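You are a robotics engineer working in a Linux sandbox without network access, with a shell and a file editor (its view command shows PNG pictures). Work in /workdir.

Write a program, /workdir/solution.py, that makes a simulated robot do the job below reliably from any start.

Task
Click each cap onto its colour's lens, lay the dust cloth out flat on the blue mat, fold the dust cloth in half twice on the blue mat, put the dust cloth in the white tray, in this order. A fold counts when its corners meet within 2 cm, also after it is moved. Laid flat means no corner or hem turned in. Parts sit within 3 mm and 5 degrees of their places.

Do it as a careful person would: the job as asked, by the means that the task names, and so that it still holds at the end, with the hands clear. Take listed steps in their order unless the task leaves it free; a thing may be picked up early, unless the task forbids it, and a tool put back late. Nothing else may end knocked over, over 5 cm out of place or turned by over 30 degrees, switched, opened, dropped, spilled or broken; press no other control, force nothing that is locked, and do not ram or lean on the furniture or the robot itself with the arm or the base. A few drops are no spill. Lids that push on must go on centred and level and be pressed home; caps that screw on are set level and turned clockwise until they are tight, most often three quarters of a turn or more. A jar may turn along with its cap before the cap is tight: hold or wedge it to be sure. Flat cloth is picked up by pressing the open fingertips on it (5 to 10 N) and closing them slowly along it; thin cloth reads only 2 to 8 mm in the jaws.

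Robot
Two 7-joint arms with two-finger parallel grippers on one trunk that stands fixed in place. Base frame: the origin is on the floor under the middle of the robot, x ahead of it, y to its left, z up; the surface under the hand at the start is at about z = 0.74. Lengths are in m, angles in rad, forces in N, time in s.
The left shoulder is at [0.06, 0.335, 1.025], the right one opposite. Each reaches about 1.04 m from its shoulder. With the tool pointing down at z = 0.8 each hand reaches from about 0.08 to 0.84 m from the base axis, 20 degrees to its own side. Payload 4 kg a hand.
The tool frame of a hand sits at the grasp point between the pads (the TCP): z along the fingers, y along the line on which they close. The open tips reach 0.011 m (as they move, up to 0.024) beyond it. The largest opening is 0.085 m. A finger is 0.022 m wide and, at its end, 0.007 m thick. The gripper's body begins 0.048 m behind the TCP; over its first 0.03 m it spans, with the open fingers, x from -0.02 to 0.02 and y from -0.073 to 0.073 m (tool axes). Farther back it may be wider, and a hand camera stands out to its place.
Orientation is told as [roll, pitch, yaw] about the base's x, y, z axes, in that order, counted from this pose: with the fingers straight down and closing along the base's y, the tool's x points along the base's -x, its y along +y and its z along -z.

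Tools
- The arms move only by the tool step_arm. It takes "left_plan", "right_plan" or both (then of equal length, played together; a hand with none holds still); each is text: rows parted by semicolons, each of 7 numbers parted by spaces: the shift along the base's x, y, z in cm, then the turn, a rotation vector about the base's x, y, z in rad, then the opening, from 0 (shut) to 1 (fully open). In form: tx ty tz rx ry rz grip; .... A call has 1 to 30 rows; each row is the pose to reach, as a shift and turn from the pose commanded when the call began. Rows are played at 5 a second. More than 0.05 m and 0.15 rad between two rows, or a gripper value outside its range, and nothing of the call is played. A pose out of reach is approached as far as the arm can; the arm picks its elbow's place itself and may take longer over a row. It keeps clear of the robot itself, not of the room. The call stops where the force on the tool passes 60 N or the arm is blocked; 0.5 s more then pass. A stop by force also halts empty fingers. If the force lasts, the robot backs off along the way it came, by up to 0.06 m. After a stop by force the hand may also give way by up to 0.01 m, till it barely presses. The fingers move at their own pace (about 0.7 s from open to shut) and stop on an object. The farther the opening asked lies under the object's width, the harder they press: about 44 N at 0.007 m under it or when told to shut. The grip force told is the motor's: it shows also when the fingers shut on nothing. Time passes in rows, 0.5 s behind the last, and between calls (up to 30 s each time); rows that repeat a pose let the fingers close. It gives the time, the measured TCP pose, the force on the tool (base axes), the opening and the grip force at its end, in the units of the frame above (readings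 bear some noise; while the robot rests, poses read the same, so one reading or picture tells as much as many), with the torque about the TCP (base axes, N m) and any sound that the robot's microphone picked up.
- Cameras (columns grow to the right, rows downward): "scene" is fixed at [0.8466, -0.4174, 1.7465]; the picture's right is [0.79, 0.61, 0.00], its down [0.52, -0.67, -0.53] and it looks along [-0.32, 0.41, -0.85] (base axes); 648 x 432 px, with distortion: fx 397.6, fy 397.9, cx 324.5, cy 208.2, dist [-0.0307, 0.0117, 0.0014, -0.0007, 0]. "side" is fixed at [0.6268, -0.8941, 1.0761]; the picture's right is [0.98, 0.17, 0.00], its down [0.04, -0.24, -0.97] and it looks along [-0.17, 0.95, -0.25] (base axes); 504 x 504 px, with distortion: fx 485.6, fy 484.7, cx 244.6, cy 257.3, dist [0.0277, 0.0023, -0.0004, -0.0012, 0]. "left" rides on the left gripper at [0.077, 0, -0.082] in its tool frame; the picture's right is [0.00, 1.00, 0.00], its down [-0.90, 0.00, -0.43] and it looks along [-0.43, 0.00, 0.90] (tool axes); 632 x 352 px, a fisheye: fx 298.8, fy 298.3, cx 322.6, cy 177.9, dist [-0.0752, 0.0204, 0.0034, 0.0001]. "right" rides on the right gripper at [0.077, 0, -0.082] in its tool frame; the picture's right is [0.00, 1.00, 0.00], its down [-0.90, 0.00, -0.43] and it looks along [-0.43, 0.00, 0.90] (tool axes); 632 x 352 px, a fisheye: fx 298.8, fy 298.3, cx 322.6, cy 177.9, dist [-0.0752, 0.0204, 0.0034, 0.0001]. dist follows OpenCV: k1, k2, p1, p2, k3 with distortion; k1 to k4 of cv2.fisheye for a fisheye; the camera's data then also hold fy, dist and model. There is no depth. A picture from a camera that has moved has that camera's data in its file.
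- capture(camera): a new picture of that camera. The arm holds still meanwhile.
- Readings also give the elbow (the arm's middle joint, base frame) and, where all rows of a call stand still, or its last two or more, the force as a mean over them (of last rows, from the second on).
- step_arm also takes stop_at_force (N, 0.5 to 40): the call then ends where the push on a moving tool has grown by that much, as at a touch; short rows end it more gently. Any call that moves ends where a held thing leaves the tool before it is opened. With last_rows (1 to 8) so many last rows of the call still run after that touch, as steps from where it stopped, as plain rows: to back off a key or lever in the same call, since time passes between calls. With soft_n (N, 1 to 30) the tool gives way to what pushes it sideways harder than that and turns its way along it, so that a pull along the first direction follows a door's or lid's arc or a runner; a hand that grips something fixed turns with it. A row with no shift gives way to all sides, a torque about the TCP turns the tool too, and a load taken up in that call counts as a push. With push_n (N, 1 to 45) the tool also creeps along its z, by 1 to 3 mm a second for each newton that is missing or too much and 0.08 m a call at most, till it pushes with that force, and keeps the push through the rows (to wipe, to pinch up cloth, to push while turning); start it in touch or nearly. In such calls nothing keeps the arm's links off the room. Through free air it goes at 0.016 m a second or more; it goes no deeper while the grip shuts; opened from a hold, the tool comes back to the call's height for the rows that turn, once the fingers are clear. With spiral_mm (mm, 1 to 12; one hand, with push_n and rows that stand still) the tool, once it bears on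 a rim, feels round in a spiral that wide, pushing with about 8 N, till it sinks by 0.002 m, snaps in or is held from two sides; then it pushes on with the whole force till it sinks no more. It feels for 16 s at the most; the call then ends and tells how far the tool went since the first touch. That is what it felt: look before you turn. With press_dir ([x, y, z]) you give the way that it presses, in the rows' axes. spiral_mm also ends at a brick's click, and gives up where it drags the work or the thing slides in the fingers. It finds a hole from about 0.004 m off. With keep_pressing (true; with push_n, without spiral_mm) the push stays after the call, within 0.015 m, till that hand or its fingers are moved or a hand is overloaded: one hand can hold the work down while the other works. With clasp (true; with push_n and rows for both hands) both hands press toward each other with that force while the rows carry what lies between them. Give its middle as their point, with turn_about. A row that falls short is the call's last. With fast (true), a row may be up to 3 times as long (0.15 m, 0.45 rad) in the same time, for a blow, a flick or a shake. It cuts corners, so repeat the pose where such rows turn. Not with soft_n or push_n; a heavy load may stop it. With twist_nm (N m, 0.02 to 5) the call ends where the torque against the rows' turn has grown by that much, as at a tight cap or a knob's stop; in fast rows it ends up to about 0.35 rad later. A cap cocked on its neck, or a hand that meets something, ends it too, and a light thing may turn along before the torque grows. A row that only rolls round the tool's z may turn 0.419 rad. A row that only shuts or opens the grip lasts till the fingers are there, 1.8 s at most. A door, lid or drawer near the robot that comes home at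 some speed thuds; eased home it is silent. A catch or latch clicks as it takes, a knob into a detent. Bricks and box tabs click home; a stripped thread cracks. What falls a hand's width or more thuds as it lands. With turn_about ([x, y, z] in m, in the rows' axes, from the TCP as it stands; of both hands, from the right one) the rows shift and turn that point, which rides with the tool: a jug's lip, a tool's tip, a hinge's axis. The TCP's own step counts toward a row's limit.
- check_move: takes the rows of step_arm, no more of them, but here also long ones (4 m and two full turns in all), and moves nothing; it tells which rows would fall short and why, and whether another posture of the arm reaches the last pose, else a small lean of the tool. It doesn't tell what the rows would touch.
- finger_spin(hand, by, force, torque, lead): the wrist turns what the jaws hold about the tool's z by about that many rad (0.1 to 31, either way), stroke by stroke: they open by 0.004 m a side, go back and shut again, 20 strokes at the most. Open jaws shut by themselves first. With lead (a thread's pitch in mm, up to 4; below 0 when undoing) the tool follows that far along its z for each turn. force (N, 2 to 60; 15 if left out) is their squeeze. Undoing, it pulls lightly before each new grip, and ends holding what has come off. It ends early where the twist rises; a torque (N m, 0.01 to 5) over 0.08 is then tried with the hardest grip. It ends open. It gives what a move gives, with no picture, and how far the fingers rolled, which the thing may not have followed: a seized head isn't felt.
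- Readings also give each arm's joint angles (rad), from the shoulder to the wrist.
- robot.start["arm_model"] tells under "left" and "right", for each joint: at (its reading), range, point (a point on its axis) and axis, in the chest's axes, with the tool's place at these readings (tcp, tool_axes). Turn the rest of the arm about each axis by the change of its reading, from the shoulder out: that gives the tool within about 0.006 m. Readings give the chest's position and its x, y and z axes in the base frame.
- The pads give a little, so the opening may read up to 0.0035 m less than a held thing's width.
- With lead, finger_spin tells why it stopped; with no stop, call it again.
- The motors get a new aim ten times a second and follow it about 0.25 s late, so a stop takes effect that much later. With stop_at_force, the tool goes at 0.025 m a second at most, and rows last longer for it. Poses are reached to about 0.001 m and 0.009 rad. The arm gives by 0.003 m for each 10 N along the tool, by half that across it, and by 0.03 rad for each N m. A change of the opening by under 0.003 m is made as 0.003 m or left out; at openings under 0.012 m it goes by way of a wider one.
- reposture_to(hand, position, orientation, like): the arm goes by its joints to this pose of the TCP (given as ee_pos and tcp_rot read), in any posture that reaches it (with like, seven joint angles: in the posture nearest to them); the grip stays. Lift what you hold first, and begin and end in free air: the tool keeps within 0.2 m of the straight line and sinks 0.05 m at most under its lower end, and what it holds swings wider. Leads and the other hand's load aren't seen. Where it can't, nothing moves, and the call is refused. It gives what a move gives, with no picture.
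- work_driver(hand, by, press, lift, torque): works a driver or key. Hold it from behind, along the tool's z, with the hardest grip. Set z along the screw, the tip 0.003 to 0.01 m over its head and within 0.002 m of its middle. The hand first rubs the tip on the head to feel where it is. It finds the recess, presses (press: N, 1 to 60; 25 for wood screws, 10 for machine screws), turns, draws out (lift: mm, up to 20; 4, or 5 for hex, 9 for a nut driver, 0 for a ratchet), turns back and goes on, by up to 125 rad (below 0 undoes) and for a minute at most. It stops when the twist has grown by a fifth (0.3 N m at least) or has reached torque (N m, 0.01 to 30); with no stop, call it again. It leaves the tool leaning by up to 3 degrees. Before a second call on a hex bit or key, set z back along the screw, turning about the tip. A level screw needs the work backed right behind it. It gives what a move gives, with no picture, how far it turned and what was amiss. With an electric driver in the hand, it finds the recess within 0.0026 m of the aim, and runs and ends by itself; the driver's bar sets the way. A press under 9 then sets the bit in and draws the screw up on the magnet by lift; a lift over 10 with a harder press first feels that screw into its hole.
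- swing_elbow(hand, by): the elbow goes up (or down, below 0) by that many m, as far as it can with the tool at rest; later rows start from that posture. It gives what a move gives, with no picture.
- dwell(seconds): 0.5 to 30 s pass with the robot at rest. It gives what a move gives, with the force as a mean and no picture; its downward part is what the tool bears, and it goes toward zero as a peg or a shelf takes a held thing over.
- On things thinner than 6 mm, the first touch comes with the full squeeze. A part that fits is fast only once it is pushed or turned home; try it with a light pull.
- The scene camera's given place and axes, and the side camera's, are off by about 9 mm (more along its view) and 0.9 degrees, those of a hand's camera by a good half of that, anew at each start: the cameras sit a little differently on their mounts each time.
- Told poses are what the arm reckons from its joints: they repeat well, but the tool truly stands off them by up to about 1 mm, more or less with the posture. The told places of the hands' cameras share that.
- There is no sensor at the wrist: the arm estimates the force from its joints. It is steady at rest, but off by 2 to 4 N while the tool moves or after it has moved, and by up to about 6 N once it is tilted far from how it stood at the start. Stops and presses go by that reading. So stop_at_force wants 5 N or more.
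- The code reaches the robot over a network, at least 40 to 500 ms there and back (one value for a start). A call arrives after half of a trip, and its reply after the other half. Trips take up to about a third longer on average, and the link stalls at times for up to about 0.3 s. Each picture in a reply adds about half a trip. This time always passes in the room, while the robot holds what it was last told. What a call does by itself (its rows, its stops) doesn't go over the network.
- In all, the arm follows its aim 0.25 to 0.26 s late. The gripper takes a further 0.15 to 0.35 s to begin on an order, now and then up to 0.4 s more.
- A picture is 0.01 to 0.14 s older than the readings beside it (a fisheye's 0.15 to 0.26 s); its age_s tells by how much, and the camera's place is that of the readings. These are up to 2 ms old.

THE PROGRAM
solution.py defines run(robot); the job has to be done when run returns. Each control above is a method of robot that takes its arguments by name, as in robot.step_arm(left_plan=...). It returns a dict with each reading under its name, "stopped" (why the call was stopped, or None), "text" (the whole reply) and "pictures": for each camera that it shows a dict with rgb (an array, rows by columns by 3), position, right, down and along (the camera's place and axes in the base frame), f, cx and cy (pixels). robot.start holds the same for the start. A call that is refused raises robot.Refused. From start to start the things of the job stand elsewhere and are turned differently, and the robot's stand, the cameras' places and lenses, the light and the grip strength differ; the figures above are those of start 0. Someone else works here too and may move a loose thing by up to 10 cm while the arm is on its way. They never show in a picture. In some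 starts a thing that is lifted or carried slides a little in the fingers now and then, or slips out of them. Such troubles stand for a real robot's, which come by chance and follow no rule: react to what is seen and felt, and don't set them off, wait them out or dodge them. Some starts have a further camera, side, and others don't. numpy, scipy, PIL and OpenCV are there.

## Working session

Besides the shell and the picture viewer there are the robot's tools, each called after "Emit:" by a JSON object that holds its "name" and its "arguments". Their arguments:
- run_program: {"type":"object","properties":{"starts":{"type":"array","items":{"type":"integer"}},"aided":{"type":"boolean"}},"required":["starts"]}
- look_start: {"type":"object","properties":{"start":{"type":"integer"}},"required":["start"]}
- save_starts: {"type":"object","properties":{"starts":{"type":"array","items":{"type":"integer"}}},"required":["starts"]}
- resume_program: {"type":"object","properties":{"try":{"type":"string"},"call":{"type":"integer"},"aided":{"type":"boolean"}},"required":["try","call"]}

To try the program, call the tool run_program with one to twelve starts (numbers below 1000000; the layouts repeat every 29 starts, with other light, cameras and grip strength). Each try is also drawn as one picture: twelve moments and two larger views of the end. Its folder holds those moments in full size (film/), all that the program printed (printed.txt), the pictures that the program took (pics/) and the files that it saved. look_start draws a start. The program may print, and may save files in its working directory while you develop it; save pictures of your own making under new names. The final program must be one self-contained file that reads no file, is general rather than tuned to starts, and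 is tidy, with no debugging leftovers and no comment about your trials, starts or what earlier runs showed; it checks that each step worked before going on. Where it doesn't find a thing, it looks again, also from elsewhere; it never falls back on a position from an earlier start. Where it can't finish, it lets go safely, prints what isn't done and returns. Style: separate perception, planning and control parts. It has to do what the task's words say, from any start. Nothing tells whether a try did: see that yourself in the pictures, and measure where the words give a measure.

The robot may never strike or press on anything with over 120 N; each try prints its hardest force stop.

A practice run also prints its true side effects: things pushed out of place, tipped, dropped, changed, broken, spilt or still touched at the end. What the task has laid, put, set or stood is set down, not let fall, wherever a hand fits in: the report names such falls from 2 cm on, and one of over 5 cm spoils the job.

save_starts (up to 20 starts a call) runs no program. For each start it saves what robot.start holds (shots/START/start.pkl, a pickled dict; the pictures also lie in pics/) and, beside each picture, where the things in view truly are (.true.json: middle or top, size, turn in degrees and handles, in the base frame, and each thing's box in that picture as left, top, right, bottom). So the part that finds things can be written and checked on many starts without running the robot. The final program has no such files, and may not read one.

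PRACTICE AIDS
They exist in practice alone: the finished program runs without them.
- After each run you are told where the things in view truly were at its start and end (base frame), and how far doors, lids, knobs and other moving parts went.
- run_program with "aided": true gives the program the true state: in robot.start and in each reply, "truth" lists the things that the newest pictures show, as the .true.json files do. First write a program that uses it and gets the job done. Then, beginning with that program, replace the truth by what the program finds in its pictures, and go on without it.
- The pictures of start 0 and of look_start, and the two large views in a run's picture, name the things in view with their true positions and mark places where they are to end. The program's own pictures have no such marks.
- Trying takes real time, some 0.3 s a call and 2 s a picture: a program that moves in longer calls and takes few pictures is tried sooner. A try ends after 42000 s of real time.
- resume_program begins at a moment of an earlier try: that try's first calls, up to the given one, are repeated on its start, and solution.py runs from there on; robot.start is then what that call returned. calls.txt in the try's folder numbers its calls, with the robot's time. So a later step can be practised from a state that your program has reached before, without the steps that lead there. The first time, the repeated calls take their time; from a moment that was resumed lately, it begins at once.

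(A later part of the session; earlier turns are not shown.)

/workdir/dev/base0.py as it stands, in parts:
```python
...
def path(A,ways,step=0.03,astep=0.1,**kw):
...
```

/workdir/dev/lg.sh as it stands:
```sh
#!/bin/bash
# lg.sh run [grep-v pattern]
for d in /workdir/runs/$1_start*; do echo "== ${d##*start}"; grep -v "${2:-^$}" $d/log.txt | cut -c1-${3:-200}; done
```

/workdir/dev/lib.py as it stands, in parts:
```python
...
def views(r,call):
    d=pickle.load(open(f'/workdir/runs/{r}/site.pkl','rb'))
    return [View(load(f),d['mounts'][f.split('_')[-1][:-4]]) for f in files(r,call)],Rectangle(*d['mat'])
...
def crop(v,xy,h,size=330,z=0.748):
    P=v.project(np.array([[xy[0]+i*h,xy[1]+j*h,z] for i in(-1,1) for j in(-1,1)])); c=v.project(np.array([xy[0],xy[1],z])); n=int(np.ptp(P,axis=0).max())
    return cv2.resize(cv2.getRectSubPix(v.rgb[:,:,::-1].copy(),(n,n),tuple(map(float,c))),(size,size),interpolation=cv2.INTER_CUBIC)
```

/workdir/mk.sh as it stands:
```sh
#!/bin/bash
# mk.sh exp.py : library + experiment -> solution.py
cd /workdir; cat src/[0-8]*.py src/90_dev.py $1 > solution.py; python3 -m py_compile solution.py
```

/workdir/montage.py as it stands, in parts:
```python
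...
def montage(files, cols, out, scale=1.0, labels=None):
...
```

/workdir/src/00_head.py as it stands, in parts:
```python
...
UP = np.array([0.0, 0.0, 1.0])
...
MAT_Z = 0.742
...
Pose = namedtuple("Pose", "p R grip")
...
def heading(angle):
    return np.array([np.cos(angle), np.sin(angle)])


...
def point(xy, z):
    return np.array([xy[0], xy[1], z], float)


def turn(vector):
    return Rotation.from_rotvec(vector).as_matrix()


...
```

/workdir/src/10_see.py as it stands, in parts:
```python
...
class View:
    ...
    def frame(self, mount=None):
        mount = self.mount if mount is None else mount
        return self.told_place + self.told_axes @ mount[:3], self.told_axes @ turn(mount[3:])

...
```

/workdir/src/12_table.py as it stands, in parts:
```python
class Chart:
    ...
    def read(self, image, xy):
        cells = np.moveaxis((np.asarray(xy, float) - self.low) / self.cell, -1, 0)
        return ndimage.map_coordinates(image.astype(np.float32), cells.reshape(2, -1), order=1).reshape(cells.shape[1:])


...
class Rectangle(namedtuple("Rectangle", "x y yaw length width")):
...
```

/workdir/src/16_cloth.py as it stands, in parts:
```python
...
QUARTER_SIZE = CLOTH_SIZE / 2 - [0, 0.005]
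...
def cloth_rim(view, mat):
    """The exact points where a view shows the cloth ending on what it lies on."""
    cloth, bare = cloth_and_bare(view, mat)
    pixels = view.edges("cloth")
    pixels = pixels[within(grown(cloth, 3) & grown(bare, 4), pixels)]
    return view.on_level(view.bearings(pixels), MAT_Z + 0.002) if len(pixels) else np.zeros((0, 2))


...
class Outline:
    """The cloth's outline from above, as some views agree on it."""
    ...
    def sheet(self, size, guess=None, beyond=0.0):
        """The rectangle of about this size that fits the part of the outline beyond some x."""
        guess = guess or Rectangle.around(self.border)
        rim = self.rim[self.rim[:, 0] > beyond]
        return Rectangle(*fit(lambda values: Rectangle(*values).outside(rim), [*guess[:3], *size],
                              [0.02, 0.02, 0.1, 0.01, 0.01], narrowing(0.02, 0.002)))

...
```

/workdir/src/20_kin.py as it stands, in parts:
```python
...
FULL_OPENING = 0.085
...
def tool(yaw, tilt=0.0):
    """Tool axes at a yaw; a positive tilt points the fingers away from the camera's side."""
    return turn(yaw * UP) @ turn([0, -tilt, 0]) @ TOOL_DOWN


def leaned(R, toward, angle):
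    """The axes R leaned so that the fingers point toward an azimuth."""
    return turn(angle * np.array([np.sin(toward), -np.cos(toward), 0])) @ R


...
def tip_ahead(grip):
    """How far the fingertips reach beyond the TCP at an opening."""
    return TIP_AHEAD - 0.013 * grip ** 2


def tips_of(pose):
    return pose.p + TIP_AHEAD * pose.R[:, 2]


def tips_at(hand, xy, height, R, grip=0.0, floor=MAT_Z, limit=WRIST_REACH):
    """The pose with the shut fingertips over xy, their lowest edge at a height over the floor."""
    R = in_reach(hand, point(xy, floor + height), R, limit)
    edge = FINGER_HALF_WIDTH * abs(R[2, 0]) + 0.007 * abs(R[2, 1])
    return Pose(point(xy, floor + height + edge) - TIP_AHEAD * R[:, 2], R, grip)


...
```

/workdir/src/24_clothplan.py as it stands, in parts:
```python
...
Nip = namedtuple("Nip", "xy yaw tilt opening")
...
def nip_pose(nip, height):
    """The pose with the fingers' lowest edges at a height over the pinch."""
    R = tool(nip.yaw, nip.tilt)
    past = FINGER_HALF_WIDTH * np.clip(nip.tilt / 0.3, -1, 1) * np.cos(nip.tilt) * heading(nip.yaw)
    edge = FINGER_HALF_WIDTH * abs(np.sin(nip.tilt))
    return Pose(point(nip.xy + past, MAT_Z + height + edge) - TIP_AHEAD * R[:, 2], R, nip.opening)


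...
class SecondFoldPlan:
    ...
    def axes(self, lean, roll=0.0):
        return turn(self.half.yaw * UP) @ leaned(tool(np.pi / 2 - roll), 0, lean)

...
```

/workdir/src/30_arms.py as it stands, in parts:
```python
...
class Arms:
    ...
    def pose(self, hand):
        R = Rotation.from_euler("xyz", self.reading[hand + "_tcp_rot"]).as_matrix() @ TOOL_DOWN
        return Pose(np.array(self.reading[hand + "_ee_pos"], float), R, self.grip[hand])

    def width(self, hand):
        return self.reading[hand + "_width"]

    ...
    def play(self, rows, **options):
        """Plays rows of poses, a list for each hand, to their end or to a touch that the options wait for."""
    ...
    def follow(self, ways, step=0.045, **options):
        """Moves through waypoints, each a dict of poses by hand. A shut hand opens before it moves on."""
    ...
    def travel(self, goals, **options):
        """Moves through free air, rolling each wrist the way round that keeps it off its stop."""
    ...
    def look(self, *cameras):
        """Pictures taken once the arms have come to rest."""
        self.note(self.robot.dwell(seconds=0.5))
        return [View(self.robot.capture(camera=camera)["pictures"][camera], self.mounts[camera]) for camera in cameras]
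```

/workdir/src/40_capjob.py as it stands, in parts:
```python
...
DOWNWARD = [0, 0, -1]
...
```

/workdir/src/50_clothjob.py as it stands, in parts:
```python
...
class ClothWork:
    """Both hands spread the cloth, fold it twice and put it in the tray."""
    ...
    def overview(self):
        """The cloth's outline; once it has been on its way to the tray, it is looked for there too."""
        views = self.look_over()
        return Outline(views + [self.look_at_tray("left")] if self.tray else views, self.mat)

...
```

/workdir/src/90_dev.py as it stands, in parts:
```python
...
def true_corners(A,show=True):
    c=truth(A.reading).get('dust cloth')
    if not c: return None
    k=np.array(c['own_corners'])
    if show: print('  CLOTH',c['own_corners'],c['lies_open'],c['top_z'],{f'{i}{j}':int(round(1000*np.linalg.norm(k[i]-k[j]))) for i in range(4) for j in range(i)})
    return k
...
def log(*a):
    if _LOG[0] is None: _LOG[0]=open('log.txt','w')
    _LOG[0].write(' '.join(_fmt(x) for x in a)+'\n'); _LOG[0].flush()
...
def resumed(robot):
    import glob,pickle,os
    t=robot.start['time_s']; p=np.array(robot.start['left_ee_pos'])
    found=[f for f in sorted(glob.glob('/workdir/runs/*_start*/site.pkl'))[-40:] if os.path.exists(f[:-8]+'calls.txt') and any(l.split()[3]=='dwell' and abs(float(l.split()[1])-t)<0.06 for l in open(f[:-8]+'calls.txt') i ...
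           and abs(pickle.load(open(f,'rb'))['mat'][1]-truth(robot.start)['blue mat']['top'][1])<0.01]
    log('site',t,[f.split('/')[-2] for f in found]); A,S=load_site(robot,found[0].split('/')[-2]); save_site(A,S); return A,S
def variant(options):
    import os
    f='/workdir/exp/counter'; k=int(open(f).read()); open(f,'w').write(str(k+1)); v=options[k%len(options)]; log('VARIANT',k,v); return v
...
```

```bash
cd /workdir && dev/lg.sh 091 " corner \|spread\|laid\|slide\|overview\|straighten" 230
```

```text
== 10
VARIANT 14 (0.0100 1.0600)
flat? False (- - - -) area 0.363
 pinch 0.000 ((r c0 w2.5 [-15.0 0.3 0.3]))
 pinch 0.010 ((l c1 w2.5 [-4.9 9.3 13.9]))
flat? False (0.11 0.19 0.46 0.19 [388 291] -0.0091) area 0.987
flat? True (0.31 0.19 0.34 0.18 [394 292] -0.0103) area 0.998
 pinch 0.001 ((l c1 w2.5 [-20 -175 16.5]) (r c0 w2.5 [-19.3 174 18.7]))
 off left [2.7 -0.0] (0.1777 -0.1831)
 off right [0.6 0.0] (0.1752 -0.1739)
 CLOTH half t114 [498 -128 744] [402 144 725] 21:5 30:2 open 0.51 top 0.770
half [533 44 403 198 301] True ([-1.2 2.8] [-1.5 -1.0 -0.1 2.1 2.5] 509)
 scoop overhang 0.0357 (r c1 w2.8 [-10.6 0.7 -17.5])
  rot 2 moved [1.8 14.9] [-0.3 0.6] [8.5 5.3] [6.7 8.4] [-0.3 0.6]
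  landed [-3.6 7.7] [25 7.4] [24 12.3] [-2.7 7.3]
  released [4.5 3.9] [-0.4 2.9] [5.5 -1.0] [5.9 2.1]
folded [563 -14.4 400 199 151] area 1.035 True ([-0.2 7.3] [-5.4 -1.6 0.1 3.0 11.1] 681)
tray left [673 490 -0.0 265 215] 0.0000 None
tray right None 0 None
TROUBLE the tray is not in sight
 CLOTH then t184 [499 -113 743] [495 -116 748] 10:7 20:6 21:7 30:2 31:7 32:4 open 0.26 top 0.771
DONE False
== 12
VARIANT 18 (0.0080 1.0000)
flat? False (- - - -) area 0.373
 pinch 0.000 ((r c0 w2.4 [-12.9 -0.3 0.2]))
 pinch 0.000 ((l c1 w1.9 [0.6 8.9 9.4]))
flat? False (0.15 0.15 0.21 0.36 [380 292] -0.0089) area 0.991
flat? True (0.18 0.37 0.36 0.21 [394 294] -0.0084) area 1.012
 pinch 0.000 ((l c1 w2.4 [-17.6 -176 16.2]) (r c0 w2.4 [-19.2 174 17.2]))
 off left [-2.7 -0.0] (0.1784 -0.1730)
 off right [-0.9 -0.0] (0.1733 -0.1752)
 CLOTH half t132 [500 -131 744] [402 147 723] 21:2 30:3 open 0.52 top 0.769
half [534 41 400 198 300] True ([-0.9 2.5] [-1.4 -0.9 0.0 2.0 2.8] 496)
 scoop overhang 0.0357 (r c1 w2.4 [-15.4 0.3 -19.4])
  rot 2 moved [-1.2 3.7] [1.2 1.7] [11.0 13.8] [10.4 17.3] [3.0 0.9]
  landed [-2.9 2.5] [24 4.4] [24 8.0] [0.2 2.2]
  released [10.8 -3.7] [2.4 4.5] [17.5 -5.7] [13.9 -4.0]
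folded [564 -28 441 199 150] area 1.060 True ([-0.1 6.3] [-4.7 -1.1 0.1 4.2 10.8] 704)
tray left [640 402 -8.9 265 215] 1.0000 None
   before [-8.2 8.3] [6.8 -2.1] [3.1 -0.4] max 18 w85.2
 pinch 0.000 ((l c1 w11.5 [-102 102 36]))
   clamped [-6.6 16.4] [7.7 -2.5] [3.6 0.5] max 24 w11.5
tray left [640 402 -15.2 265 215] 0.5000 None
   carried [-8.3 17.9] [8.0 -0.9] [2.0 1.0] max 25 w11.3
   lowered [-11.4 26] [10.0 1.2] [4.0 0.1] max 33 w11.3
tray left [641 403 -8.8 265 216] 1.0000 None
   stowed [-11.2 25] [10.0 1.1] [4.0 0.0] max 32 w84.7
in tray -0.0195
folded [646 403 110 201 149] area 1.015 True ([1.7 4.5] [-6.4 -2.3 0.2 3.4 9.3] 518)
DONE True
== 15
VARIANT 19 (0.0020 1.0600)
flat? False (- - - -) area 0.374
 pinch 0.000 ((r c0 w2.4 [-14.1 0.3 0.6]))
 pinch 0.000 ((l c1 w2.4 [0.3 0.3 -2.0]))
flat? False (0.10 0.05 0.19 0.20 [388 293] -0.0020) area 0.999
flat? True (0.13 0.30 0.11 0.30 [394 294] -0.0062) area 1.015
 pinch 0.004 ((l c1 w2.8 [-16.8 -178 18.2]) (r c0 w2.8 [-16.3 172 19.9]))
 off left [-0.6 0.0] (0.1769 -0.1757)
 off right [0.4 -0.0] (0.1757 -0.1749)
 CLOTH half t124 [501 -130 743] [400 147 726] 21:2 30:2 open 0.52 top 0.769
half [535 41 405 197 298] True ([-1.5 0.5] [-1.2 -0.9 0.1 2.7 3.2] 513)
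 scoop overhang 0.0345 (r c1 w2.8 [-17.7 1.1 -19.2])
  rot 7 moved [-5.8 2.8] [0.2 1.6] [13.2 8.0] [12.6 13.0] [-0.3 0.8]
  landed [-4.9 -9.3] [24 -0.7] [24 4.3] [-5.4 -10.1]
  released [-0.4 -9.5] [0.2 -14.5] [1.7 -11.9] [-0.1 -10.9]
folded [539 -38 628 199 143] area 1.040 False ([0.0 -1.4] [-4.4 -1.5 0.2 8.1 15.2] 697)
tray left [625 427 -100 264 214] 1.0000 None
   before [0.1 -5.0] [1.8 -2.6] [0.2 -1.4] max 6 w85.1
 pinch 0.002 ((l c0 w2.8 [-107 95 36]))
   clamped [0.3 -6.4] [1.3 -3.4] [-0.4 -2.2] max 7 w2.8
tray left [625 433 -141 264 215] 0.6667 None
   carried [-1.1 -6.2] [0.7 -5.0] [-0.9 -1.1] max 7 w2.8
   lowered [-2.1 0.7] [-0.6 -3.1] [-2.3 1.7] max 5 w2.8
tray left None 0 None
   stowed [-4.4 -4.7] [-2.3 -5.4] [-2.1 0.7] max 8 w85.1
in tray -0.0127
folded [618 432 -361 197 150] area 1.009 True ([-1.7 5.6] [-11.0 -4.1 0.1 5.4 10.3] 500)
DONE True
== 16
VARIANT 15 (0.0080 1.0000)
flat? False (- - - -) area 0.369
 pinch 0.000 ((r c0 w2.6 [-14.9 0.4 0.2]))
 pinch 0.000 ((l c1 w1.9 [-0.7 8.8 8.0]))
flat? False (0.05 0.31 0.17 0.19 [381 290] -0.0065) area 0.978
flat? True (0.17 0.20 0.31 0.15 [391 292] -0.0095) area 0.999
 pinch 0.002 ((l c1 w2.9 [-19.0 -175 17.3]) (r c3 w2.6 [-21 -173 18.6]))
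 off left [-1.8 0.0] (0.1746 -0.1709)
 off right [1.2 -0.0] (0.1759 -0.1734)
 CLOTH half t125 [500 -170 744] [403 109 730] 21:2 30:2 open 0.52 top 0.770
half [537 2.7 387 198 300] True ([-1.2 1.6] [-1.5 -1.0 -0.0 1.9 2.7] 490)
 scoop overhang 0.0314 (r c1 w2.6 [-14.3 0.9 -15.0])
  rot -1 moved [-7.0 3.7] [-0.8 0.9] [13.9 11.3] [12.7 19.3] [-0.8 0.9]
  landed [-11.2 1.7] [21 3.4] [19.3 11.3] [-10.3 1.4]
  released [-6.1 -4.5] [-6.1 -4.5] [-3.9 -4.3] [-4.9 -4.0]
folded [564 -84 289 200 143] area 0.969 True ([0.7 -0.9] [-13.8 -1.7 0.0 3.6 7.2] 561)
tray left [582 315 -8.4 264 214] 1.0000 None
   before [0.0 0.0] [2.2 0.4] [1.2 0.7] max 6 w84.8
 pinch 0.000 ((l c2 w1.9 [-94 113 32]))
   clamped [-2.7 5.0] [1.1 3.8] [0.0 0.0] max 11 w1.9
tray left [581 311 -8.1 263 215] 0.5417 None
   carried [-2.0 1.0] [1.0 2.0] [0.0 0.0] max 7 w1.9
   lowered [-3.0 5.0] [2.0 6.0] [1.0 -1.0] max 9 w1.9
tray left [582 315 -9.5 264 214] 0.9583 None
   stowed [-3.0 4.0] [1.9 6.0] [1.0 -1.0] max 9 w85.1
in tray -0.0181
folded [576 309 -98 200 141] area 0.959 True ([1.0 -3.0] [-8.1 -4.6 -0.1 2.1 5.9] 228)
DONE True
== 18
VARIANT 20 (0.0100 1.0600)
flat? False (- - - -) area 0.374
 pinch 0.000 ((r c0 w2.4 [-12.0 1.0 -0.5]))
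 pinch 0.000 ((l c1 w2.4 [-0.1 1.7 -17.0]))
flat? False (0.19 0.17 0.31 0.19 [389 292] -0.0031) area 0.993
flat? True (0.02 0.13 0.12 0.37 [395 290] -0.0087) area 1.006
 pinch 0.000 ((l c1 w2.4 [-14.1 -177 5.1]) (r c3 w2.4 [-20 -176 17.3]))
 off left [-1.4 0.0] (0.1836 -0.1807)
 off right [-21 -0.3] (0.1730 -0.2158)
TROUBLE the fingers missed the middle of an edge
 CLOTH then t108 [843 -89 743] [835 195 754] [456 198 743] [461 -98 743]  open 0.97 top 0.756
DONE False
== 2
VARIANT 21 (0.0080 1.0000)
flat? False (- - - -) area 0.369
 pinch 0.000 ((r c0 w2.5 [-12.6 0.0 1.2]))
 pinch 0.000 ((l c1 w2.5 [4.3 -0.5 3.1]))
flat? False (0.18 0.19 0.06 0.12 [386 290] -0.0058) area 0.987
flat? True (0.17 0.20 0.31 0.09 [396 292] -0.0094) area 1.003
 pinch 0.000 ((l c2 w2.5 [-27 165 18.2]) (r c0 w2.5 [-18.2 173 17.0]))
 off left [3.1 -0.0] (0.1678 -0.1740)
 off right [-2.5 -0.0] (0.1728 -0.1777)
 CLOTH half t136 [501 -174 744] [398 103 730] 21:25 30:15 open 0.52 top 0.766
half [537 4.6 357 199 305] True ([0.5 6.6] [-1.9 -1.0 0.2 4.6 7.2] 503)
 scoop overhang 0.0282 (r c2 w2.5 [-21 0.9 -5.1])
  rot 0 moved [0.4 9.6] [3.9 -11.3] [-2.2 23] [8.1 5.3] [0.3 1.8]
  landed [0.5 -17.5] [16.9 20] [13.7 3.1] [-4.4 -5.0]
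  released [2.0 -19.2] [-9.9 5.7] [4.7 -0.9] [-3.8 -6.3]
folded [549 -74 468 202 150] area 1.044 True ([3.2 6.3] [-6.5 -3.7 -0.0 3.4 8.0] 790)
tray left [658 337 -51 265 215] 1.0000 None
   before [-9.3 26] [4.5 17.9] [-4.4 13.4] max 28 w85.1
 pinch 0.000 ((l c2 w0.8 [-90 103 34]))
   clamped [-8.8 31] [4.6 22] [-3.1 13.9] max 33 w0.8
TROUBLE the fingers missed the crease
 CLOTH then t216 [501 -190 743] [479 -166 745] 10:33 20:23 21:16 30:14 31:18 32:12 open 0.27 top 0.767
DONE False
== 3
VARIANT 16 (0.0020 1.0600)
flat? False (- - - -) area 0.368
 pinch 0.000 ((r c0 w2.4 [-14.5 0.5 1.0]))
 pinch 0.000 ((l c1 w1.9 [0.5 -0.3 5.2]))
flat? False (0.14 0.15 0.23 0.10 [384 290] -0.0075) area 0.984
flat? True (0.02 0.18 0.40 0.34 [392 290] -0.0117) area 1.001
 pinch 0.000 ((l c1 w2.7 [-16.1 -175 17.5]) (r c0 w2.7 [-23 172 17.4]))
 off left [-4.1 0.0] (0.1783 -0.1701)
 off right [-19.2 -0.1] (0.1753 -0.2136)
TROUBLE the fingers missed the middle of an edge
 CLOTH then t107 [840 -145 743] [847 150 743] [457 150 743] [463 -146 744]  open 1.00 top 0.754
DONE False
== 5
VARIANT 22 (0.0020 1.0600)
flat? False (- - - -) area 0.369
 pinch 0.000 ((r c0 w2.0 [-14.2 1.8 7.1]))
 pinch 0.017 ((l c1 w2.0 [-7.5 7.5 13.9]))
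TROUBLE it has left the fingers
 CLOTH then t58 [363 123 903] [442 107 1088] [317 58 777] [448 79 744]  open 0.13 top 1.129
  STEP t=60.1  (right hand out of reach, approached as far as the arm can: row 4 (row 4: joint 6 at its end (1 is at the shoulder); short by 0.004 m and 0.0 rad)) r [0.4541, -0.1498, 1.1671] F[0.1, -0.5, -1.4] w0.0255
DONE False
== 9
VARIANT 17 (0.0100 1.0600)
flat? False (- - - -) area 0.371
 pinch 0.000 ((r c0 w2.4 [-11.1 0.0 0.5]))
 pinch 0.000 ((l c1 w2.4 [2.0 0.3 0.8]))
flat? False (0.19 0.11 0.19 0.29 [384 292] -0.0098) area 0.989
flat? True (0.18 0.33 0.17 0.21 [392 293] -0.0098) area 1.004
 pinch 0.000 ((l c1 w2.4 [-17.7 -172 14.7]) (r c0 w2.4 [-22 171 17.1]))
 off left [-3.9 0.1] (0.1802 -0.1724)
 off right [-0.8 0.0] (0.1737 -0.1753)
 CLOTH half t124 [502 -174 745] [402 103 729] 21:2 30:2 open 0.52 top 0.768
half [537 -1.0 392 197 300] True ([-2.0 2.1] [-1.3 -1.0 0.0 2.1 3.4] 496)
 scoop overhang 0.0333 (r c1 w2.4 [-13.7 0.4 -20.0])
  rot 0 moved [-1.0 9.6] [-1.3 0.4] [7.8 11.8] [7.4 10.8] [-0.9 1.3]
  landed [-5.3 -6.6] [22 6.9] [22 6.9] [-4.9 -5.7]
  released [7.6 -12.0] [3.0 -2.5] [15.4 -1.2] [9.0 -11.5]
folded [562 -70 476 198 149] area 1.046 True ([-0.7 4.6] [-4.0 -2.0 0.2 6.6 10.4] 733)
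tray left [582 328 -21 266 216] 0.9583 None
   before [-3.9 9.9] [8.6 10.2] [1.3 0.4] max 13 w85.3
 pinch 0.000 ((l c1 w0.8 [-95 107 28]))
   clamped [4.7 15.6] [10.4 9.3] [2.2 -0.0] max 19 w0.8
TROUBLE the fingers missed the crease
 CLOTH then t200 [510 -186 744] [507 -170 754] 10:19 20:15 21:9 30:3 31:18 32:13 open 0.26 top 0.774
DONE False
```

```bash
cd /workdir && for s in 9 12 15 16 2; do echo == $s; tail -n 22 runs/091_start$s/calls.txt | cut -c1-110 | grep -n "dwell\|push" | head -8; ls runs/091_start$s/pics | tail -6 | tr '\n' ' '; echo; done; cat exp/r9.py; cat montage.py
```

```text
== 9
5:91 180.5 s dwell
10:96 186.1 s dwell
15:101 194.5 s dwell
117_right.json 117_right.png 121_left.json 121_left.png 127_left.json 127_left.png 
== 12
4:96 189.9 s dwell
9:101 199.0 s dwell
14:106 209.3 s dwell
21:113 220.4 s dwell
128_left.json 128_left.png 133_left.json 133_left.png 141_left.json 141_left.png 
== 15
4:96 188.0 s dwell
9:101 198.2 s dwell
14:106 208.0 s dwell
21:113 218.3 s dwell
128_left.json 128_left.png 133_left.json 133_left.png 141_left.json 141_left.png 
== 16
4:96 182.6 s dwell
9:101 191.3 s dwell
14:106 200.7 s dwell
21:113 212.3 s dwell
128_left.json 128_left.png 133_left.json 133_left.png 141_left.json 141_left.png 
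== 2
5:91 191.8 s dwell
10:96 199.7 s dwell
15:101 209.8 s dwell
118_right.json 118_right.png 123_left.json 123_left.png 129_left.json 129_left.png 
def clamp(A,q,inset,w0,l0,l1,end=None,force=8,along=0):
    """pin at inset from the apex; leans l0->l1 point the fingers inward"""
    al,ac=q.axes; apex=q.middle+q.width/2*ac+along*al; end=inset if end is None else end
    def at(s,h=0):
        w=w0*(1-s); lean=l0+(l1-l0)*s; R=leaned(tool(q.yaw+np.pi),q.yaw-np.pi/2,lean); y=R[:,1]*np.sign(R[:2,1]@ac)
        pin=apex-(inset+(end-inset)*s)*ac
        outer=point(pin+(w*y)[:2],MAT_Z+0.001+h+0.007*np.sin(lean)); mid=outer-w/2*y
        return Pose(mid-tip_ahead(w/FULL_OPENING)*R[:,2],R,w/FULL_OPENING)
    A.travel({'left':at(0,0.05)}); A.follow([{'left':at(0,0.004)}],stop_at_force=15)
    A.play({'left':[at(0,0.004)]*3},push_n=force,press_dir=DOWNWARD); dz=A.pose('left').p[2]-at(0).p[2]; A.look('left')
    rows=[at(s) for s in np.linspace(0.1,1,10)]+[at(1)]*2
    p0=at(0).p[2]; z0=A.pose('left').p[2]
    rows=[r._replace(p=point(r.p,z0+(r.p[2]-p0)*FOLLOW)) for r in rows]
    A.play({'left':rows},push_n=force,press_dir=DOWNWARD)
    log(' clamp',inset,w0,l0,l1,end,'dz',dz,'end dz',A.pose('left').p[2]-at(1).p[2],'F',A.force('left')/1000,'w%.1f'%(1000*A.width('left')))
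    return apex-end*ac
FOLLOW=0
def trial(W,*args,**kw):
    A=W.arms; o=W.overview(); q=o.sheet(QUARTER_SIZE); gaps(A,'before',q.yaw); ac=q.axes[1]
    spot=clamp(A,q,*args,**kw); R=tool(q.yaw+np.pi)
    A.follow([{'left':tips_at('left',spot+0.01*ac,0.03,R)}],step=0.02); A.look('left'); gaps(A,'lifted',q.yaw)
    A.follow([{'left':tips_at('left',spot+d*ac,h,R)} for d,h in ((0.03,0.07),(0.06,0.055),(0.087,0.015))],step=0.03)
    A.follow([{'left':tips_at('left',spot+0.09*ac,0.06,R,0.2)}]); gaps(A,'after',q.yaw)
def run(robot):
    A,S=resumed(robot); W=ClothWork(A,S)
    try:
        trial(W,0.028,0.05,0.17,0.17)
        trial(W,0.028,0.05,0.12,0.4)
        trial(W,0.032,0.05,0.3,0.3,end=0.02)
    except Exception as t:
        import traceback; log('CRASH',traceback.format_exc()[-600:])
import sys, cv2, numpy as np
def montage(files, cols, out, scale=1.0, labels=None):
    ims=[]
    for i,f in enumerate(files):
        im=cv2.imread(f) if isinstance(f,str) else f
        if im is None: im=np.zeros((100,100,3),np.uint8)
        im=cv2.resize(im,None,fx=scale,fy=scale,interpolation=cv2.INTER_AREA if scale<1 else cv2.INTER_CUBIC)
        if labels: cv2.putText(im,str(labels[i]),(4,16),0,0.55,(0,255,255),2)
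        ims.append(im)
    h=max(i.shape[0] for i in ims); w=max(i.shape[1] for i in ims)
    rows=(len(ims)+cols-1)//cols
    M=np.zeros((rows*h,cols*w,3),np.uint8)
    for k,im in enumerate(ims):
        M[k//cols*h:k//cols*h+im.shape[0],k%cols*w:k%cols*w+im.shape[1]]=im
    cv2.imwrite(out,M)
if __name__=='__main__':
    cols=int(sys.argv[1]); scale=float(sys.argv[2]); out=sys.argv[3]; fs=sys.argv[4:]
    montage(fs,cols,out,scale,[f.split('/')[-1][:-4] if 'shots' not in f else f.split('/')[1] for f in fs])
```

```bash
cd /workdir && python3 - <<'E'
import cv2
from montage import montage
fs=['runs/091_start9/pics/127_left.png','runs/091_start2/pics/129_left.png']+[f'runs/091_start{s}/pics/128_left.png' for s in (12,15,16)]+[f'runs/091_start{s}/pics/133_left.png' for s in (12,15,16)]
ims=[cv2.imread(f)[40:352,150:500] for f in fs]
montage(ims,4,'v/a.png',1.1,[f.split('/')[1][4:]+' '+f[-12:-9] for f in fs])
E
```

```text
(no output)
```

View /workdir/v/a.png

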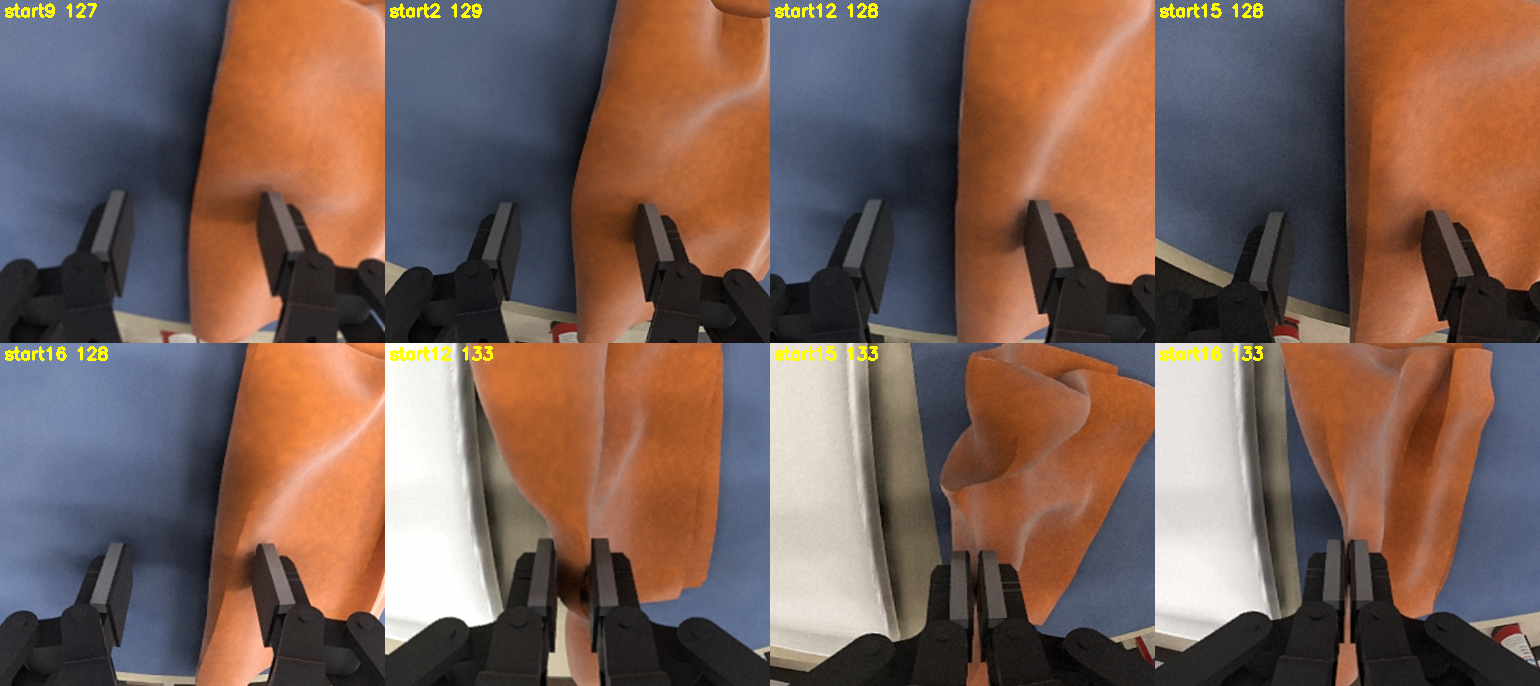

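```bash
cd /workdir && ls -t exp | head -30 | tr '\n' ' '; echo; grep -l "clamp" exp/*.py; for r in 080 081 082 083 084 087 088; do for d in runs/${r}_start*; do echo "== $d"; grep "clamp\|before\|lifted\|after\|stowed\|carried\|lowered" $d/log.txt | cut -c1-130 | head -14; done; done 2>/dev/null | head -120
```

```text
counter a3.py r12.py a4.py r11.py r10.py a2.py r9.py r8.py r7.py r6.py r5.py r3.py r4.py r2.py r1.py pt.py a1.py s3.py c3.py c2.py c1.py s2.py s1.py g8.py k1.py g7.py g6.py g5.py g4.py 
exp/r9.py
== runs/080_start17
== runs/081_start13
   before [5.7 2.9] [5.9 8.3] [7.3 6.6] max 10 w85.1
 clamp 0.0280 0.0500 0.1700 0.1700 0.0280 dz 0.0002 end dz -0.0002 F [-2.2 2.4 7.1] w4.0
   lifted [5.6 5.2] [6.3 9.2] [8.3 6.2] max 11 w2.0
   after [5.6 5.2] [7.2 8.8] [8.3 6.2] max 11 w16.7
   before [5.7 5.0] [7.5 8.6] [8.4 6.0] max 11 w85.1
 clamp 0.0280 0.0500 0.1200 0.4000 0.0280 dz -0.0001 end dz -0.0014 F [-2.9 0.5 6.8] w2.0
   lifted [5.7 5.0] [6.6 9.1] [7.5 6.4] max 11 w2.0
   after [5.7 5.0] [7.5 8.6] [7.5 6.4] max 12 w17.3
   before [5.9 4.8] [7.8 8.4] [7.7 6.1] max 12 w85.1
 clamp 0.0320 0.0500 0.3000 0.3000 0.0200 dz -0.0001 end dz -0.0007 F [-3.1 0.0 10.3] w2.3
   lifted [5.4 3.9] [7.8 8.4] [7.7 6.1] max 12 w2.3
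   after [24 48] [18.0 4.2] [10.5 11.4] max 70 w17.3
== runs/082_start21
   before [5.5 -13.3] [10.8 -10.9] [2.0 4.7] max 18 w85.1
 clamp 0.0280 0.0500 0.1700 0.1700 0.0280 dz -0.0002 end dz -0.0004 F [-0.9 2.6 7.1] w8.4
   lifted [6.9 -5.9] [12.7 -2.5] [2.0 4.7] max 13 w6.4
   after [6.1 -5.3] [11.1 -1.4] [1.7 6.1] max 13 w17.1
   before [6.2 -5.2] [11.1 -1.3] [1.6 6.1] max 13 w84.8
 clamp 0.0280 0.0500 0.1200 0.4000 0.0280 dz -0.0009 end dz -0.0003 F [-1.3 3.4 7.6] w6.7
   lifted [5.9 -3.8] [11.7 -0.4] [0.8 6.7] max 13 w4.5
   after [10.2 -17.4] [13.9 -32] [0.8 6.7] max 41 w17.6
   before [9.8 -17.6] [13.3 -32] [0.9 6.6] max 41 w85.1
 clamp 0.0320 0.0500 0.3000 0.3000 0.0200 dz -0.0029 end dz 0.0028 F [-1.1 -0.6 7.8] w5.6
   lifted [12.1 -14.3] [15.3 -31] [1.5 7.5] max 41 w4.8
   after [-91 29] [-74 -11.3] [-9.9 6.7] max 96 w16.8
== runs/083_start0
== runs/083_start11
== runs/083_start17
== runs/083_start21
== runs/083_start6
== runs/083_start8
== runs/084_start6
== runs/087_start11
== runs/088_start13
```

```bash
cd /workdir && for s in 2 9 10 12 15 16; do echo -n "== $s: "; grep dwell runs/091_start$s/calls.txt | tail -6 | awk '{printf "%s@%s ", $1,$2}'; echo; done
cat > exp/r13.py <<'E'
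def local_apex(rim,q):
    p=(rim-q.middle)@q.axes.T; p=p[(np.abs(p[:,0])<0.02)&(np.abs(p[:,1]-q.width/2)<0.02)]
    return np.median(p[:,1])
def g(A,yaw):
    k=true_corners(A,0); return (k[1:,:2]-k[0,:2])@Rectangle(0,0,yaw,0,0).axes.T
def axial(A,q,apex,inset,opening,tilt=0.0):
    nip=Nip(apex-inset*q.axes[1],q.yaw+np.pi/2,tilt,opening); p=nip_pose(nip,0.006)
    A.travel({'left':p._replace(p=p.p+0.046*UP)}); A.follow([{'left':p}],stop_at_force=15); A.look('left')
    A.play({'left':[A.pose('left')._replace(grip=s*opening) for s in (1,1,0,0)]},push_n=9,press_dir=DOWNWARD)
def dust(A,q,apex,lean,under,w0):
    R=leaned(tool(q.yaw+np.pi),q.yaw-np.pi/2,lean); ac=q.axes[1]; y=R[:,1]*np.sign(R[:2,1]@ac)
    def at(x,w,h=0):
        outer=point(apex-x*ac,MAT_Z+0.0005+h+0.007*np.sin(lean)); return Pose(outer-w/2*y-tip_ahead(w/FULL_OPENING)*R[:,2],R,w/FULL_OPENING)
    A.travel({'left':at(-0.02,w0,0.05)}); A.follow([{'left':at(-0.02,w0)}],stop_at_force=8)
    A.follow([{'left':at(under,w0)}],step=0.008); A.look('left')
    A.play({'left':[at(under+0.5*np.cos(lean)*(w0-w),w) for w in (0.8*w0,0.6*w0,0.4*w0,0,0,0)]})
def trial(W,grip,*args):
    A=W.arms; o=W.overview(); q=o.sheet(QUARTER_SIZE); a=local_apex(o.rim,q); apex=q.middle+a*q.axes[1]; g0=g(A,q.yaw)
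    grip(A,q,apex,*args); w0=A.width('left'); g1=g(A,q.yaw)
    now=A.pose('left'); t=tips_of(now)[:2]; d=np.clip(-0.1-q.yaw,-0.25,0.25); R=turn(d*UP)@now.R; ac=heading(q.yaw+np.pi/2+1.5*d)
    A.follow([{'left':tips_at('left',t+x*ac,h,R)} for x,h in ((0.01,0.03),(0.03,0.065))],step=0.02); A.look('left'); w1=A.width('left'); g2=g(A,q.yaw+d/2)
    A.follow([{'left':tips_at('left',t+x*ac,h,R)} for x,h in ((0.055,0.012),)],step=0.02)
    A.follow([{'left':tips_at('left',t+0.055*ac,h,R,0.3)} for h in (0.012,0.06)]); g3=g(A,q.yaw+d/2)
    k=true_corners(A,0)
    log(grip.__name__,args,'a%.0f w %.1f %.1f'%(1000*(a-q.width/2),1000*w0,1000*w1),'| grip',np.round(g1-g0,3).ravel(),'| up',np.round(g2-g0,3).ravel(),'| end',np.round(g3-g0,3).ravel(),'max %.0f'%(1000*np.linalg.norm(k[:,None]-k[None],axis=2).max()))
def log_cloth(*a): pass
def run(robot):
    A,S=resumed(robot); W=ClothWork(A,S)
    try:
        for t in variant([[(axial,0.006,0.35),(axial,0.0,0.35),(dust,0.75,0.008,0.035),(axial,0.012,0.35)],
                          [(dust,0.75,0.008,0.035),(axial,0.006,0.35),(axial,0.006,0.25),(dust,0.6,0.008,0.04)]]): trial(W,*t)
    except Exception as t:
        import traceback; log('CRASH',traceback.format_exc()[-600:])
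E
echo 0 > exp/counter; ./mk.sh exp/r13.py
```

```text
== 2: 72@136.4 80@167.3 84@173.2 91@191.8 96@199.7 101@209.8 
== 9: 72@124.4 80@150.9 84@155.3 91@180.5 96@186.1 101@194.5 
== 10: 72@114.3 80@141.2 84@145.9 91@170.6 96@177.1 100@184.1 
== 12: 84@165.1 91@183.5 96@189.9 101@199.0 106@209.3 113@220.4 
== 15: 84@155.5 91@180.8 96@188.0 101@198.2 106@208.0 113@218.3 
== 16: 84@158.6 91@176.4 96@182.6 101@191.3 106@200.7 113@212.3 
```

Emit:
{"name": "resume_program", "arguments": {"try": "091_start9", "call": 91, "aided": true}}

```text
start 9: the program ran to its end; ended at 219 s after 34 calls; force stops 0; side effects: none; picture: runs/092_start9/film.png
truly, at the start (base frame, m): purple lens cap middle [0.485, -0.581, 0.746], turned -110.0 degrees; red lens cap middle [0.679, -0.479, 0.746], turned 103.0 degrees; yellow lens cap middle [0.658, -0.418, 0.746], turned -49.0 degrees; green lens cap middle [0.75, -0.443, 0.746], turned 30.0 degrees; blue lens cap middle [0.543, -0.479, 0.746], turned -11.0 degrees; dust cloth middle [0.638, -0.034, 0.751], its own corners [[0.515, -0.236, 0.743], [0.662, -0.167, 0.743], [0.77, 0.16, 0.762], [0.636, 0.094, 0.743]], 39% lying open; blue mat top [0.675, -0.06, 0.742], turned -90.0 degrees; white tray top [0.581, 0.329, 0.744], turned -91.0 degrees; chamber cover middle [0.58, -0.62, 0.757], turned -90.0 degrees; scrap tray middle [0.72, -0.62, 0.751], turned -90.0 degrees
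truly, at the end (base frame, m): purple lens cap middle [0.485, -0.581, 0.746], turned -110.0 degrees; red lens cap middle [0.679, -0.479, 0.746], turned 103.0 degrees; yellow lens cap middle [0.658, -0.418, 0.746], turned -49.0 degrees; green lens cap middle [0.75, -0.443, 0.746], turned 30.0 degrees; blue lens cap middle [0.543, -0.479, 0.746], turned -11.0 degrees; dust cloth middle [0.535, 0.03, 0.748], its own corners [[0.44, -0.032, 0.744], [0.436, -0.02, 0.749], [0.45, -0.023, 0.746], [0.442, -0.031, 0.745]], 26% lying open; blue mat top [0.675, -0.06, 0.742], turned -90.0 degrees; white tray top [0.581, 0.329, 0.744], turned -91.0 degrees; white tray middle [0.581, 0.329, 0.755], turned -91.0 degrees
  return _methods._mean(a, axis=axis, dtype=dtype,
  ret = ret.dtype.type(ret / rcount)
```

Emit:
{"name": "resume_program", "arguments": {"try": "091_start12", "call": 91, "aided": true}}

```text
start 12: the program ran to its end; ended at 186 s after 4 calls; force stops 0; side effects: none; picture: runs/093_start12/film.png
truly, at the start (base frame, m): purple lens cap middle [0.64, -0.492, 0.746], turned 77.0 degrees; red lens cap middle [0.678, -0.404, 0.746], turned 83.0 degrees; yellow lens cap middle [0.484, -0.451, 0.746], turned 12.0 degrees; green lens cap middle [0.744, -0.415, 0.746], turned -23.0 degrees; blue lens cap middle [0.585, -0.412, 0.746], turned -113.0 degrees; dust cloth middle [0.727, -0.045, 0.751], its own corners [[0.62, -0.258, 0.743], [0.764, -0.175, 0.743], [0.842, 0.159, 0.762], [0.714, 0.082, 0.743]], 39% lying open; blue mat top [0.675, -0.01, 0.742], turned -90.0 degrees; white tray top [0.64, 0.403, 0.744], turned -91.0 degrees; chamber cover middle [0.58, -0.57, 0.757], turned -90.0 degrees; scrap tray middle [0.72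, -0.57, 0.751], turned -90.0 degrees
truly, at the end (base frame, m): purple lens cap middle [0.64, -0.492, 0.746], turned 77.0 degrees; red lens cap middle [0.678, -0.404, 0.746], turned 83.0 degrees; yellow lens cap middle [0.484, -0.451, 0.746], turned 12.0 degrees; green lens cap middle [0.744, -0.415, 0.746], turned -23.0 degrees; blue lens cap middle [0.585, -0.412, 0.746], turned -113.0 degrees; dust cloth middle [0.564, -0.03, 0.748], its own corners [[0.51, -0.132, 0.743], [0.499, -0.128, 0.748], [0.517, -0.131, 0.746], [0.513, -0.131, 0.745]], 27% lying open; blue mat top [0.675, -0.01, 0.742], turned -90.0 degrees; white tray top [0.64, 0.403, 0.744], turned -91.0 degrees; white tray middle [0.64, 0.403, 0.755], turned -91.0 degrees
  return _methods._mean(a, axis=axis, dtype=dtype,
  ret = ret.dtype.type(ret / rcount)
```

```bash
cd /workdir && dev/lg.sh 092 "^site" 260; dev/lg.sh 093 "^site" 260
```

```text
== 9
VARIANT 0 ((<function axial at 0x7f6869991080> 0.0060 0.3500) (<function axial at 0x7f6869991080> 0.0000 0.3500) (<function dust at 0x7f6869991120> 0.7500 0.0080 0.0350) (<function axial at 0x7f6869991080> 0.0120 0.3500))
axial (0.0060 0.3500) a1 w 6.8 2.0 | grip [1.0 0.0 1.0 0.0 0.0 1.0] | up [6.0 1.0 4.0 -3.0 0.0 1.0] | end [4.0 2.0 2.0 -2.0 -0.0 0.0] max 13
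axial (0.0000 0.3500) a0 w 1.6 1.6 | grip [0.0 2.0 1.0 -0.0 1.0 -0.0] | up [-0.0 2.0 2.0 -1.0 -0.0 0.0] | end [-1.0 1.0 2.0 -1.0 1.0 0.0] max 15
CRASH 8)
    ~~~~~~~~^^^^^^^^^^^^^^^^^^^^^^^^^^^^
  File "solution.py", line 1271, in travel
    count = max(rows_between(self.pose(hand), goal, 0.045, rolls[hand]) for hand, goal in goals.items())
  File "solution.py", line 1271, in <genexpr>
    count = max(rows_between(self.pose(hand), goal, 0.045, rolls[hand]) for hand, goal in goals.items())
                ~~~~~~~~~~~~^^^^^^^^^^^^^^^^^^^^^^^^^^^^^^^^^^^^^^^^^^^
  File "solution.py", line 759, in rows_between
    return int(np.ceil(max(np.linalg.norm(second.p - first.p) / step, angle / 0.14, 1)))
ValueError: cannot convert float NaN to integer

== 12
VARIANT 1 ((<function dust at 0x7f2309261120> 0.7500 0.0080 0.0350) (<function axial at 0x7f2309261080> 0.0060 0.3500) (<function axial at 0x7f2309261080> 0.0060 0.2500) (<function dust at 0x7f2309261120> 0.6000 0.0080 0.0400))
CRASH 8)
    ~~~~~~~~^^^^^^^^^^^^^^^^^^^^^^^^^^^^
  File "solution.py", line 1271, in travel
    count = max(rows_between(self.pose(hand), goal, 0.045, rolls[hand]) for hand, goal in goals.items())
  File "solution.py", line 1271, in <genexpr>
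    count = max(rows_between(self.pose(hand), goal, 0.045, rolls[hand]) for hand, goal in goals.items())
                ~~~~~~~~~~~~^^^^^^^^^^^^^^^^^^^^^^^^^^^^^^^^^^^^^^^^^^^
  File "solution.py", line 759, in rows_between
    return int(np.ceil(max(np.linalg.norm(second.p - first.p) / step, angle / 0.14, 1)))
ValueError: cannot convert float NaN to integer
```

```bash
cd /workdir && ls runs | tail -4 && python3 - <<'E'
import sys; sys.path.insert(0,'dev')
from lib import *
import cv2
ims=[]
for r in ('091_start9','091_start12','091_start15','091_start16','091_start2','091_start10'):
    vs,mat=views(r,91); o=Outline(vs,mat); q=o.sheet(QUARTER_SIZE)
    def f(P):
        p=(P-q.middle)@q.axes.T; p=p[(np.abs(p[:,0])<0.02)&(np.abs(p[:,1]-q.width/2)<0.02)]
        return len(p), round(1000*(np.median(p[:,1])-q.width/2),1) if len(p) else None
    print(r,np.round(q,3),'rim',f(o.rim),'border',f(o.border),[f(cloth_rim(v,mat)) for v in vs],[np.round((v.frame()[0][:2]-q.middle)@q.axes.T,2) for v in vs])
    ims+= [crop(v,q.middle,0.12,260) for v in vs]
montage(ims,6,'v/a.png')
E
```

```text
091_start5
091_start9
092_start9
093_start12
091_start9 [ 0.562 -0.07   0.476  0.198  0.149] rim (22, np.float64(0.8)) border (20, np.float64(2.2)) [(1, np.float64(-1.9)), (22, np.float64(0.8))] [array([0.1 , 0.07]), array([ 0.01, -0.11])]
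091_start12 [ 0.564 -0.028  0.441  0.199  0.15 ] rim (0, None) border (21, np.float64(3.1)) [(0, None), (0, None)] [array([0.1 , 0.09]), array([ 0.01, -0.1 ])]
091_start15 [ 0.539 -0.038  0.628  0.199  0.143] rim (38, np.float64(-0.3)) border (20, np.float64(2.3)) [(0, None), (38, np.float64(-0.3))] [array([0.17, 0.1 ]), array([ 0.05, -0.07])]
091_start16 [ 0.564 -0.084  0.289  0.2    0.143] rim (0, None) border (20, np.float64(-6.2)) [(0, None), (0, None)] [array([0.09, 0.1 ]), array([ 0.03, -0.1 ])]
091_start2 [ 0.549 -0.074  0.468  0.202  0.15 ] rim (36, np.float64(-0.2)) border (20, np.float64(1.2)) [(8, np.float64(-2.1)), (28, np.float64(-0.2))] [array([0.11, 0.07]), array([ 0.02, -0.12])]
091_start10 [ 0.563 -0.014  0.4    0.199  0.151] rim (0, None) border (20, np.float64(1.1)) [(0, None), (0, None)] [array([0.1 , 0.08]), array([ 0.01, -0.12])]
```

View /workdir/v/a.png

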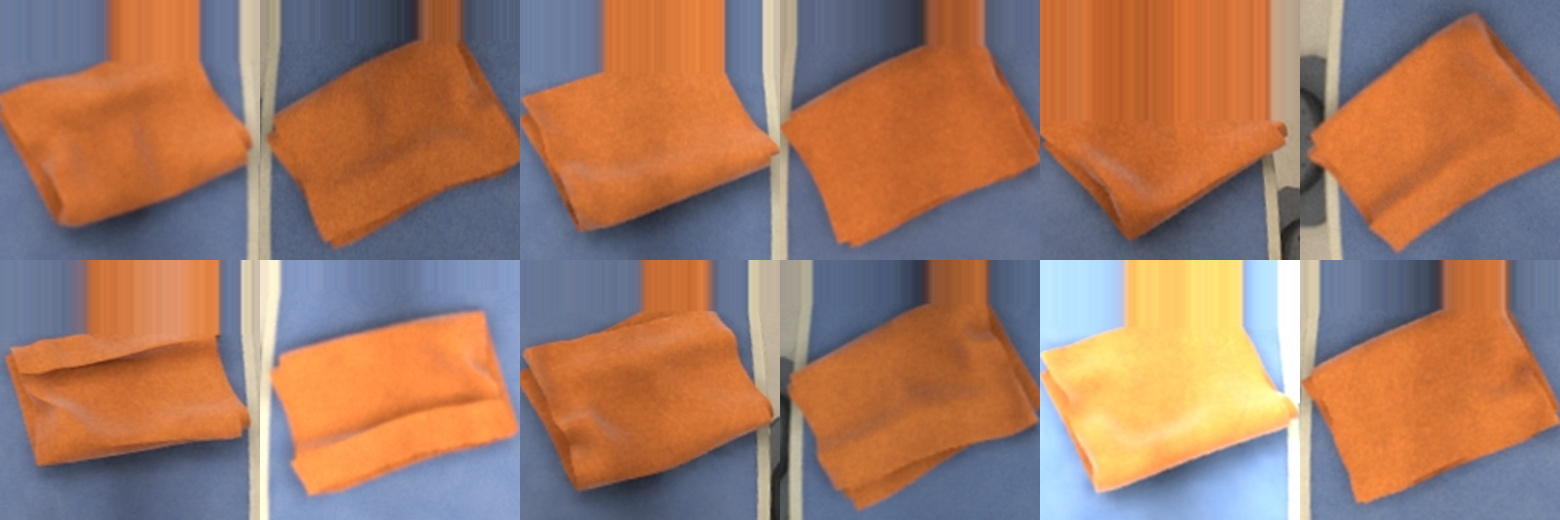

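```bash
cd /workdir && python3 - <<'E'
s=open('exp/r13.py').read()
s=s.replace("a=local_apex(o.rim,q)","a=local_apex(o.border,q)-0.002")
s=s.replace("""variant([[(axial,0.006,0.35),(axial,0.0,0.35),(dust,0.75,0.008,0.035),(axial,0.012,0.35)],
                          [(dust,0.75,0.008,0.035),(axial,0.006,0.35),(axial,0.006,0.25),(dust,0.6,0.008,0.04)]]): trial(W,*t)""",
"""[[(axial,0.006,0.35),(axial,0.012,0.35),(axial,0.003,0.25),(axial,0.018,0.35)],
                  [(axial,0.009,0.25),(axial,0.003,0.35),(axial,0.009,0.45),(axial,-0.004,0.35)]][variant([0,1])]: trial(W,*t)""")
open('exp/r13.py','w').write(s)
E
echo 0 > exp/counter; ./mk.sh exp/r13.py
```

```text
(no output)
```

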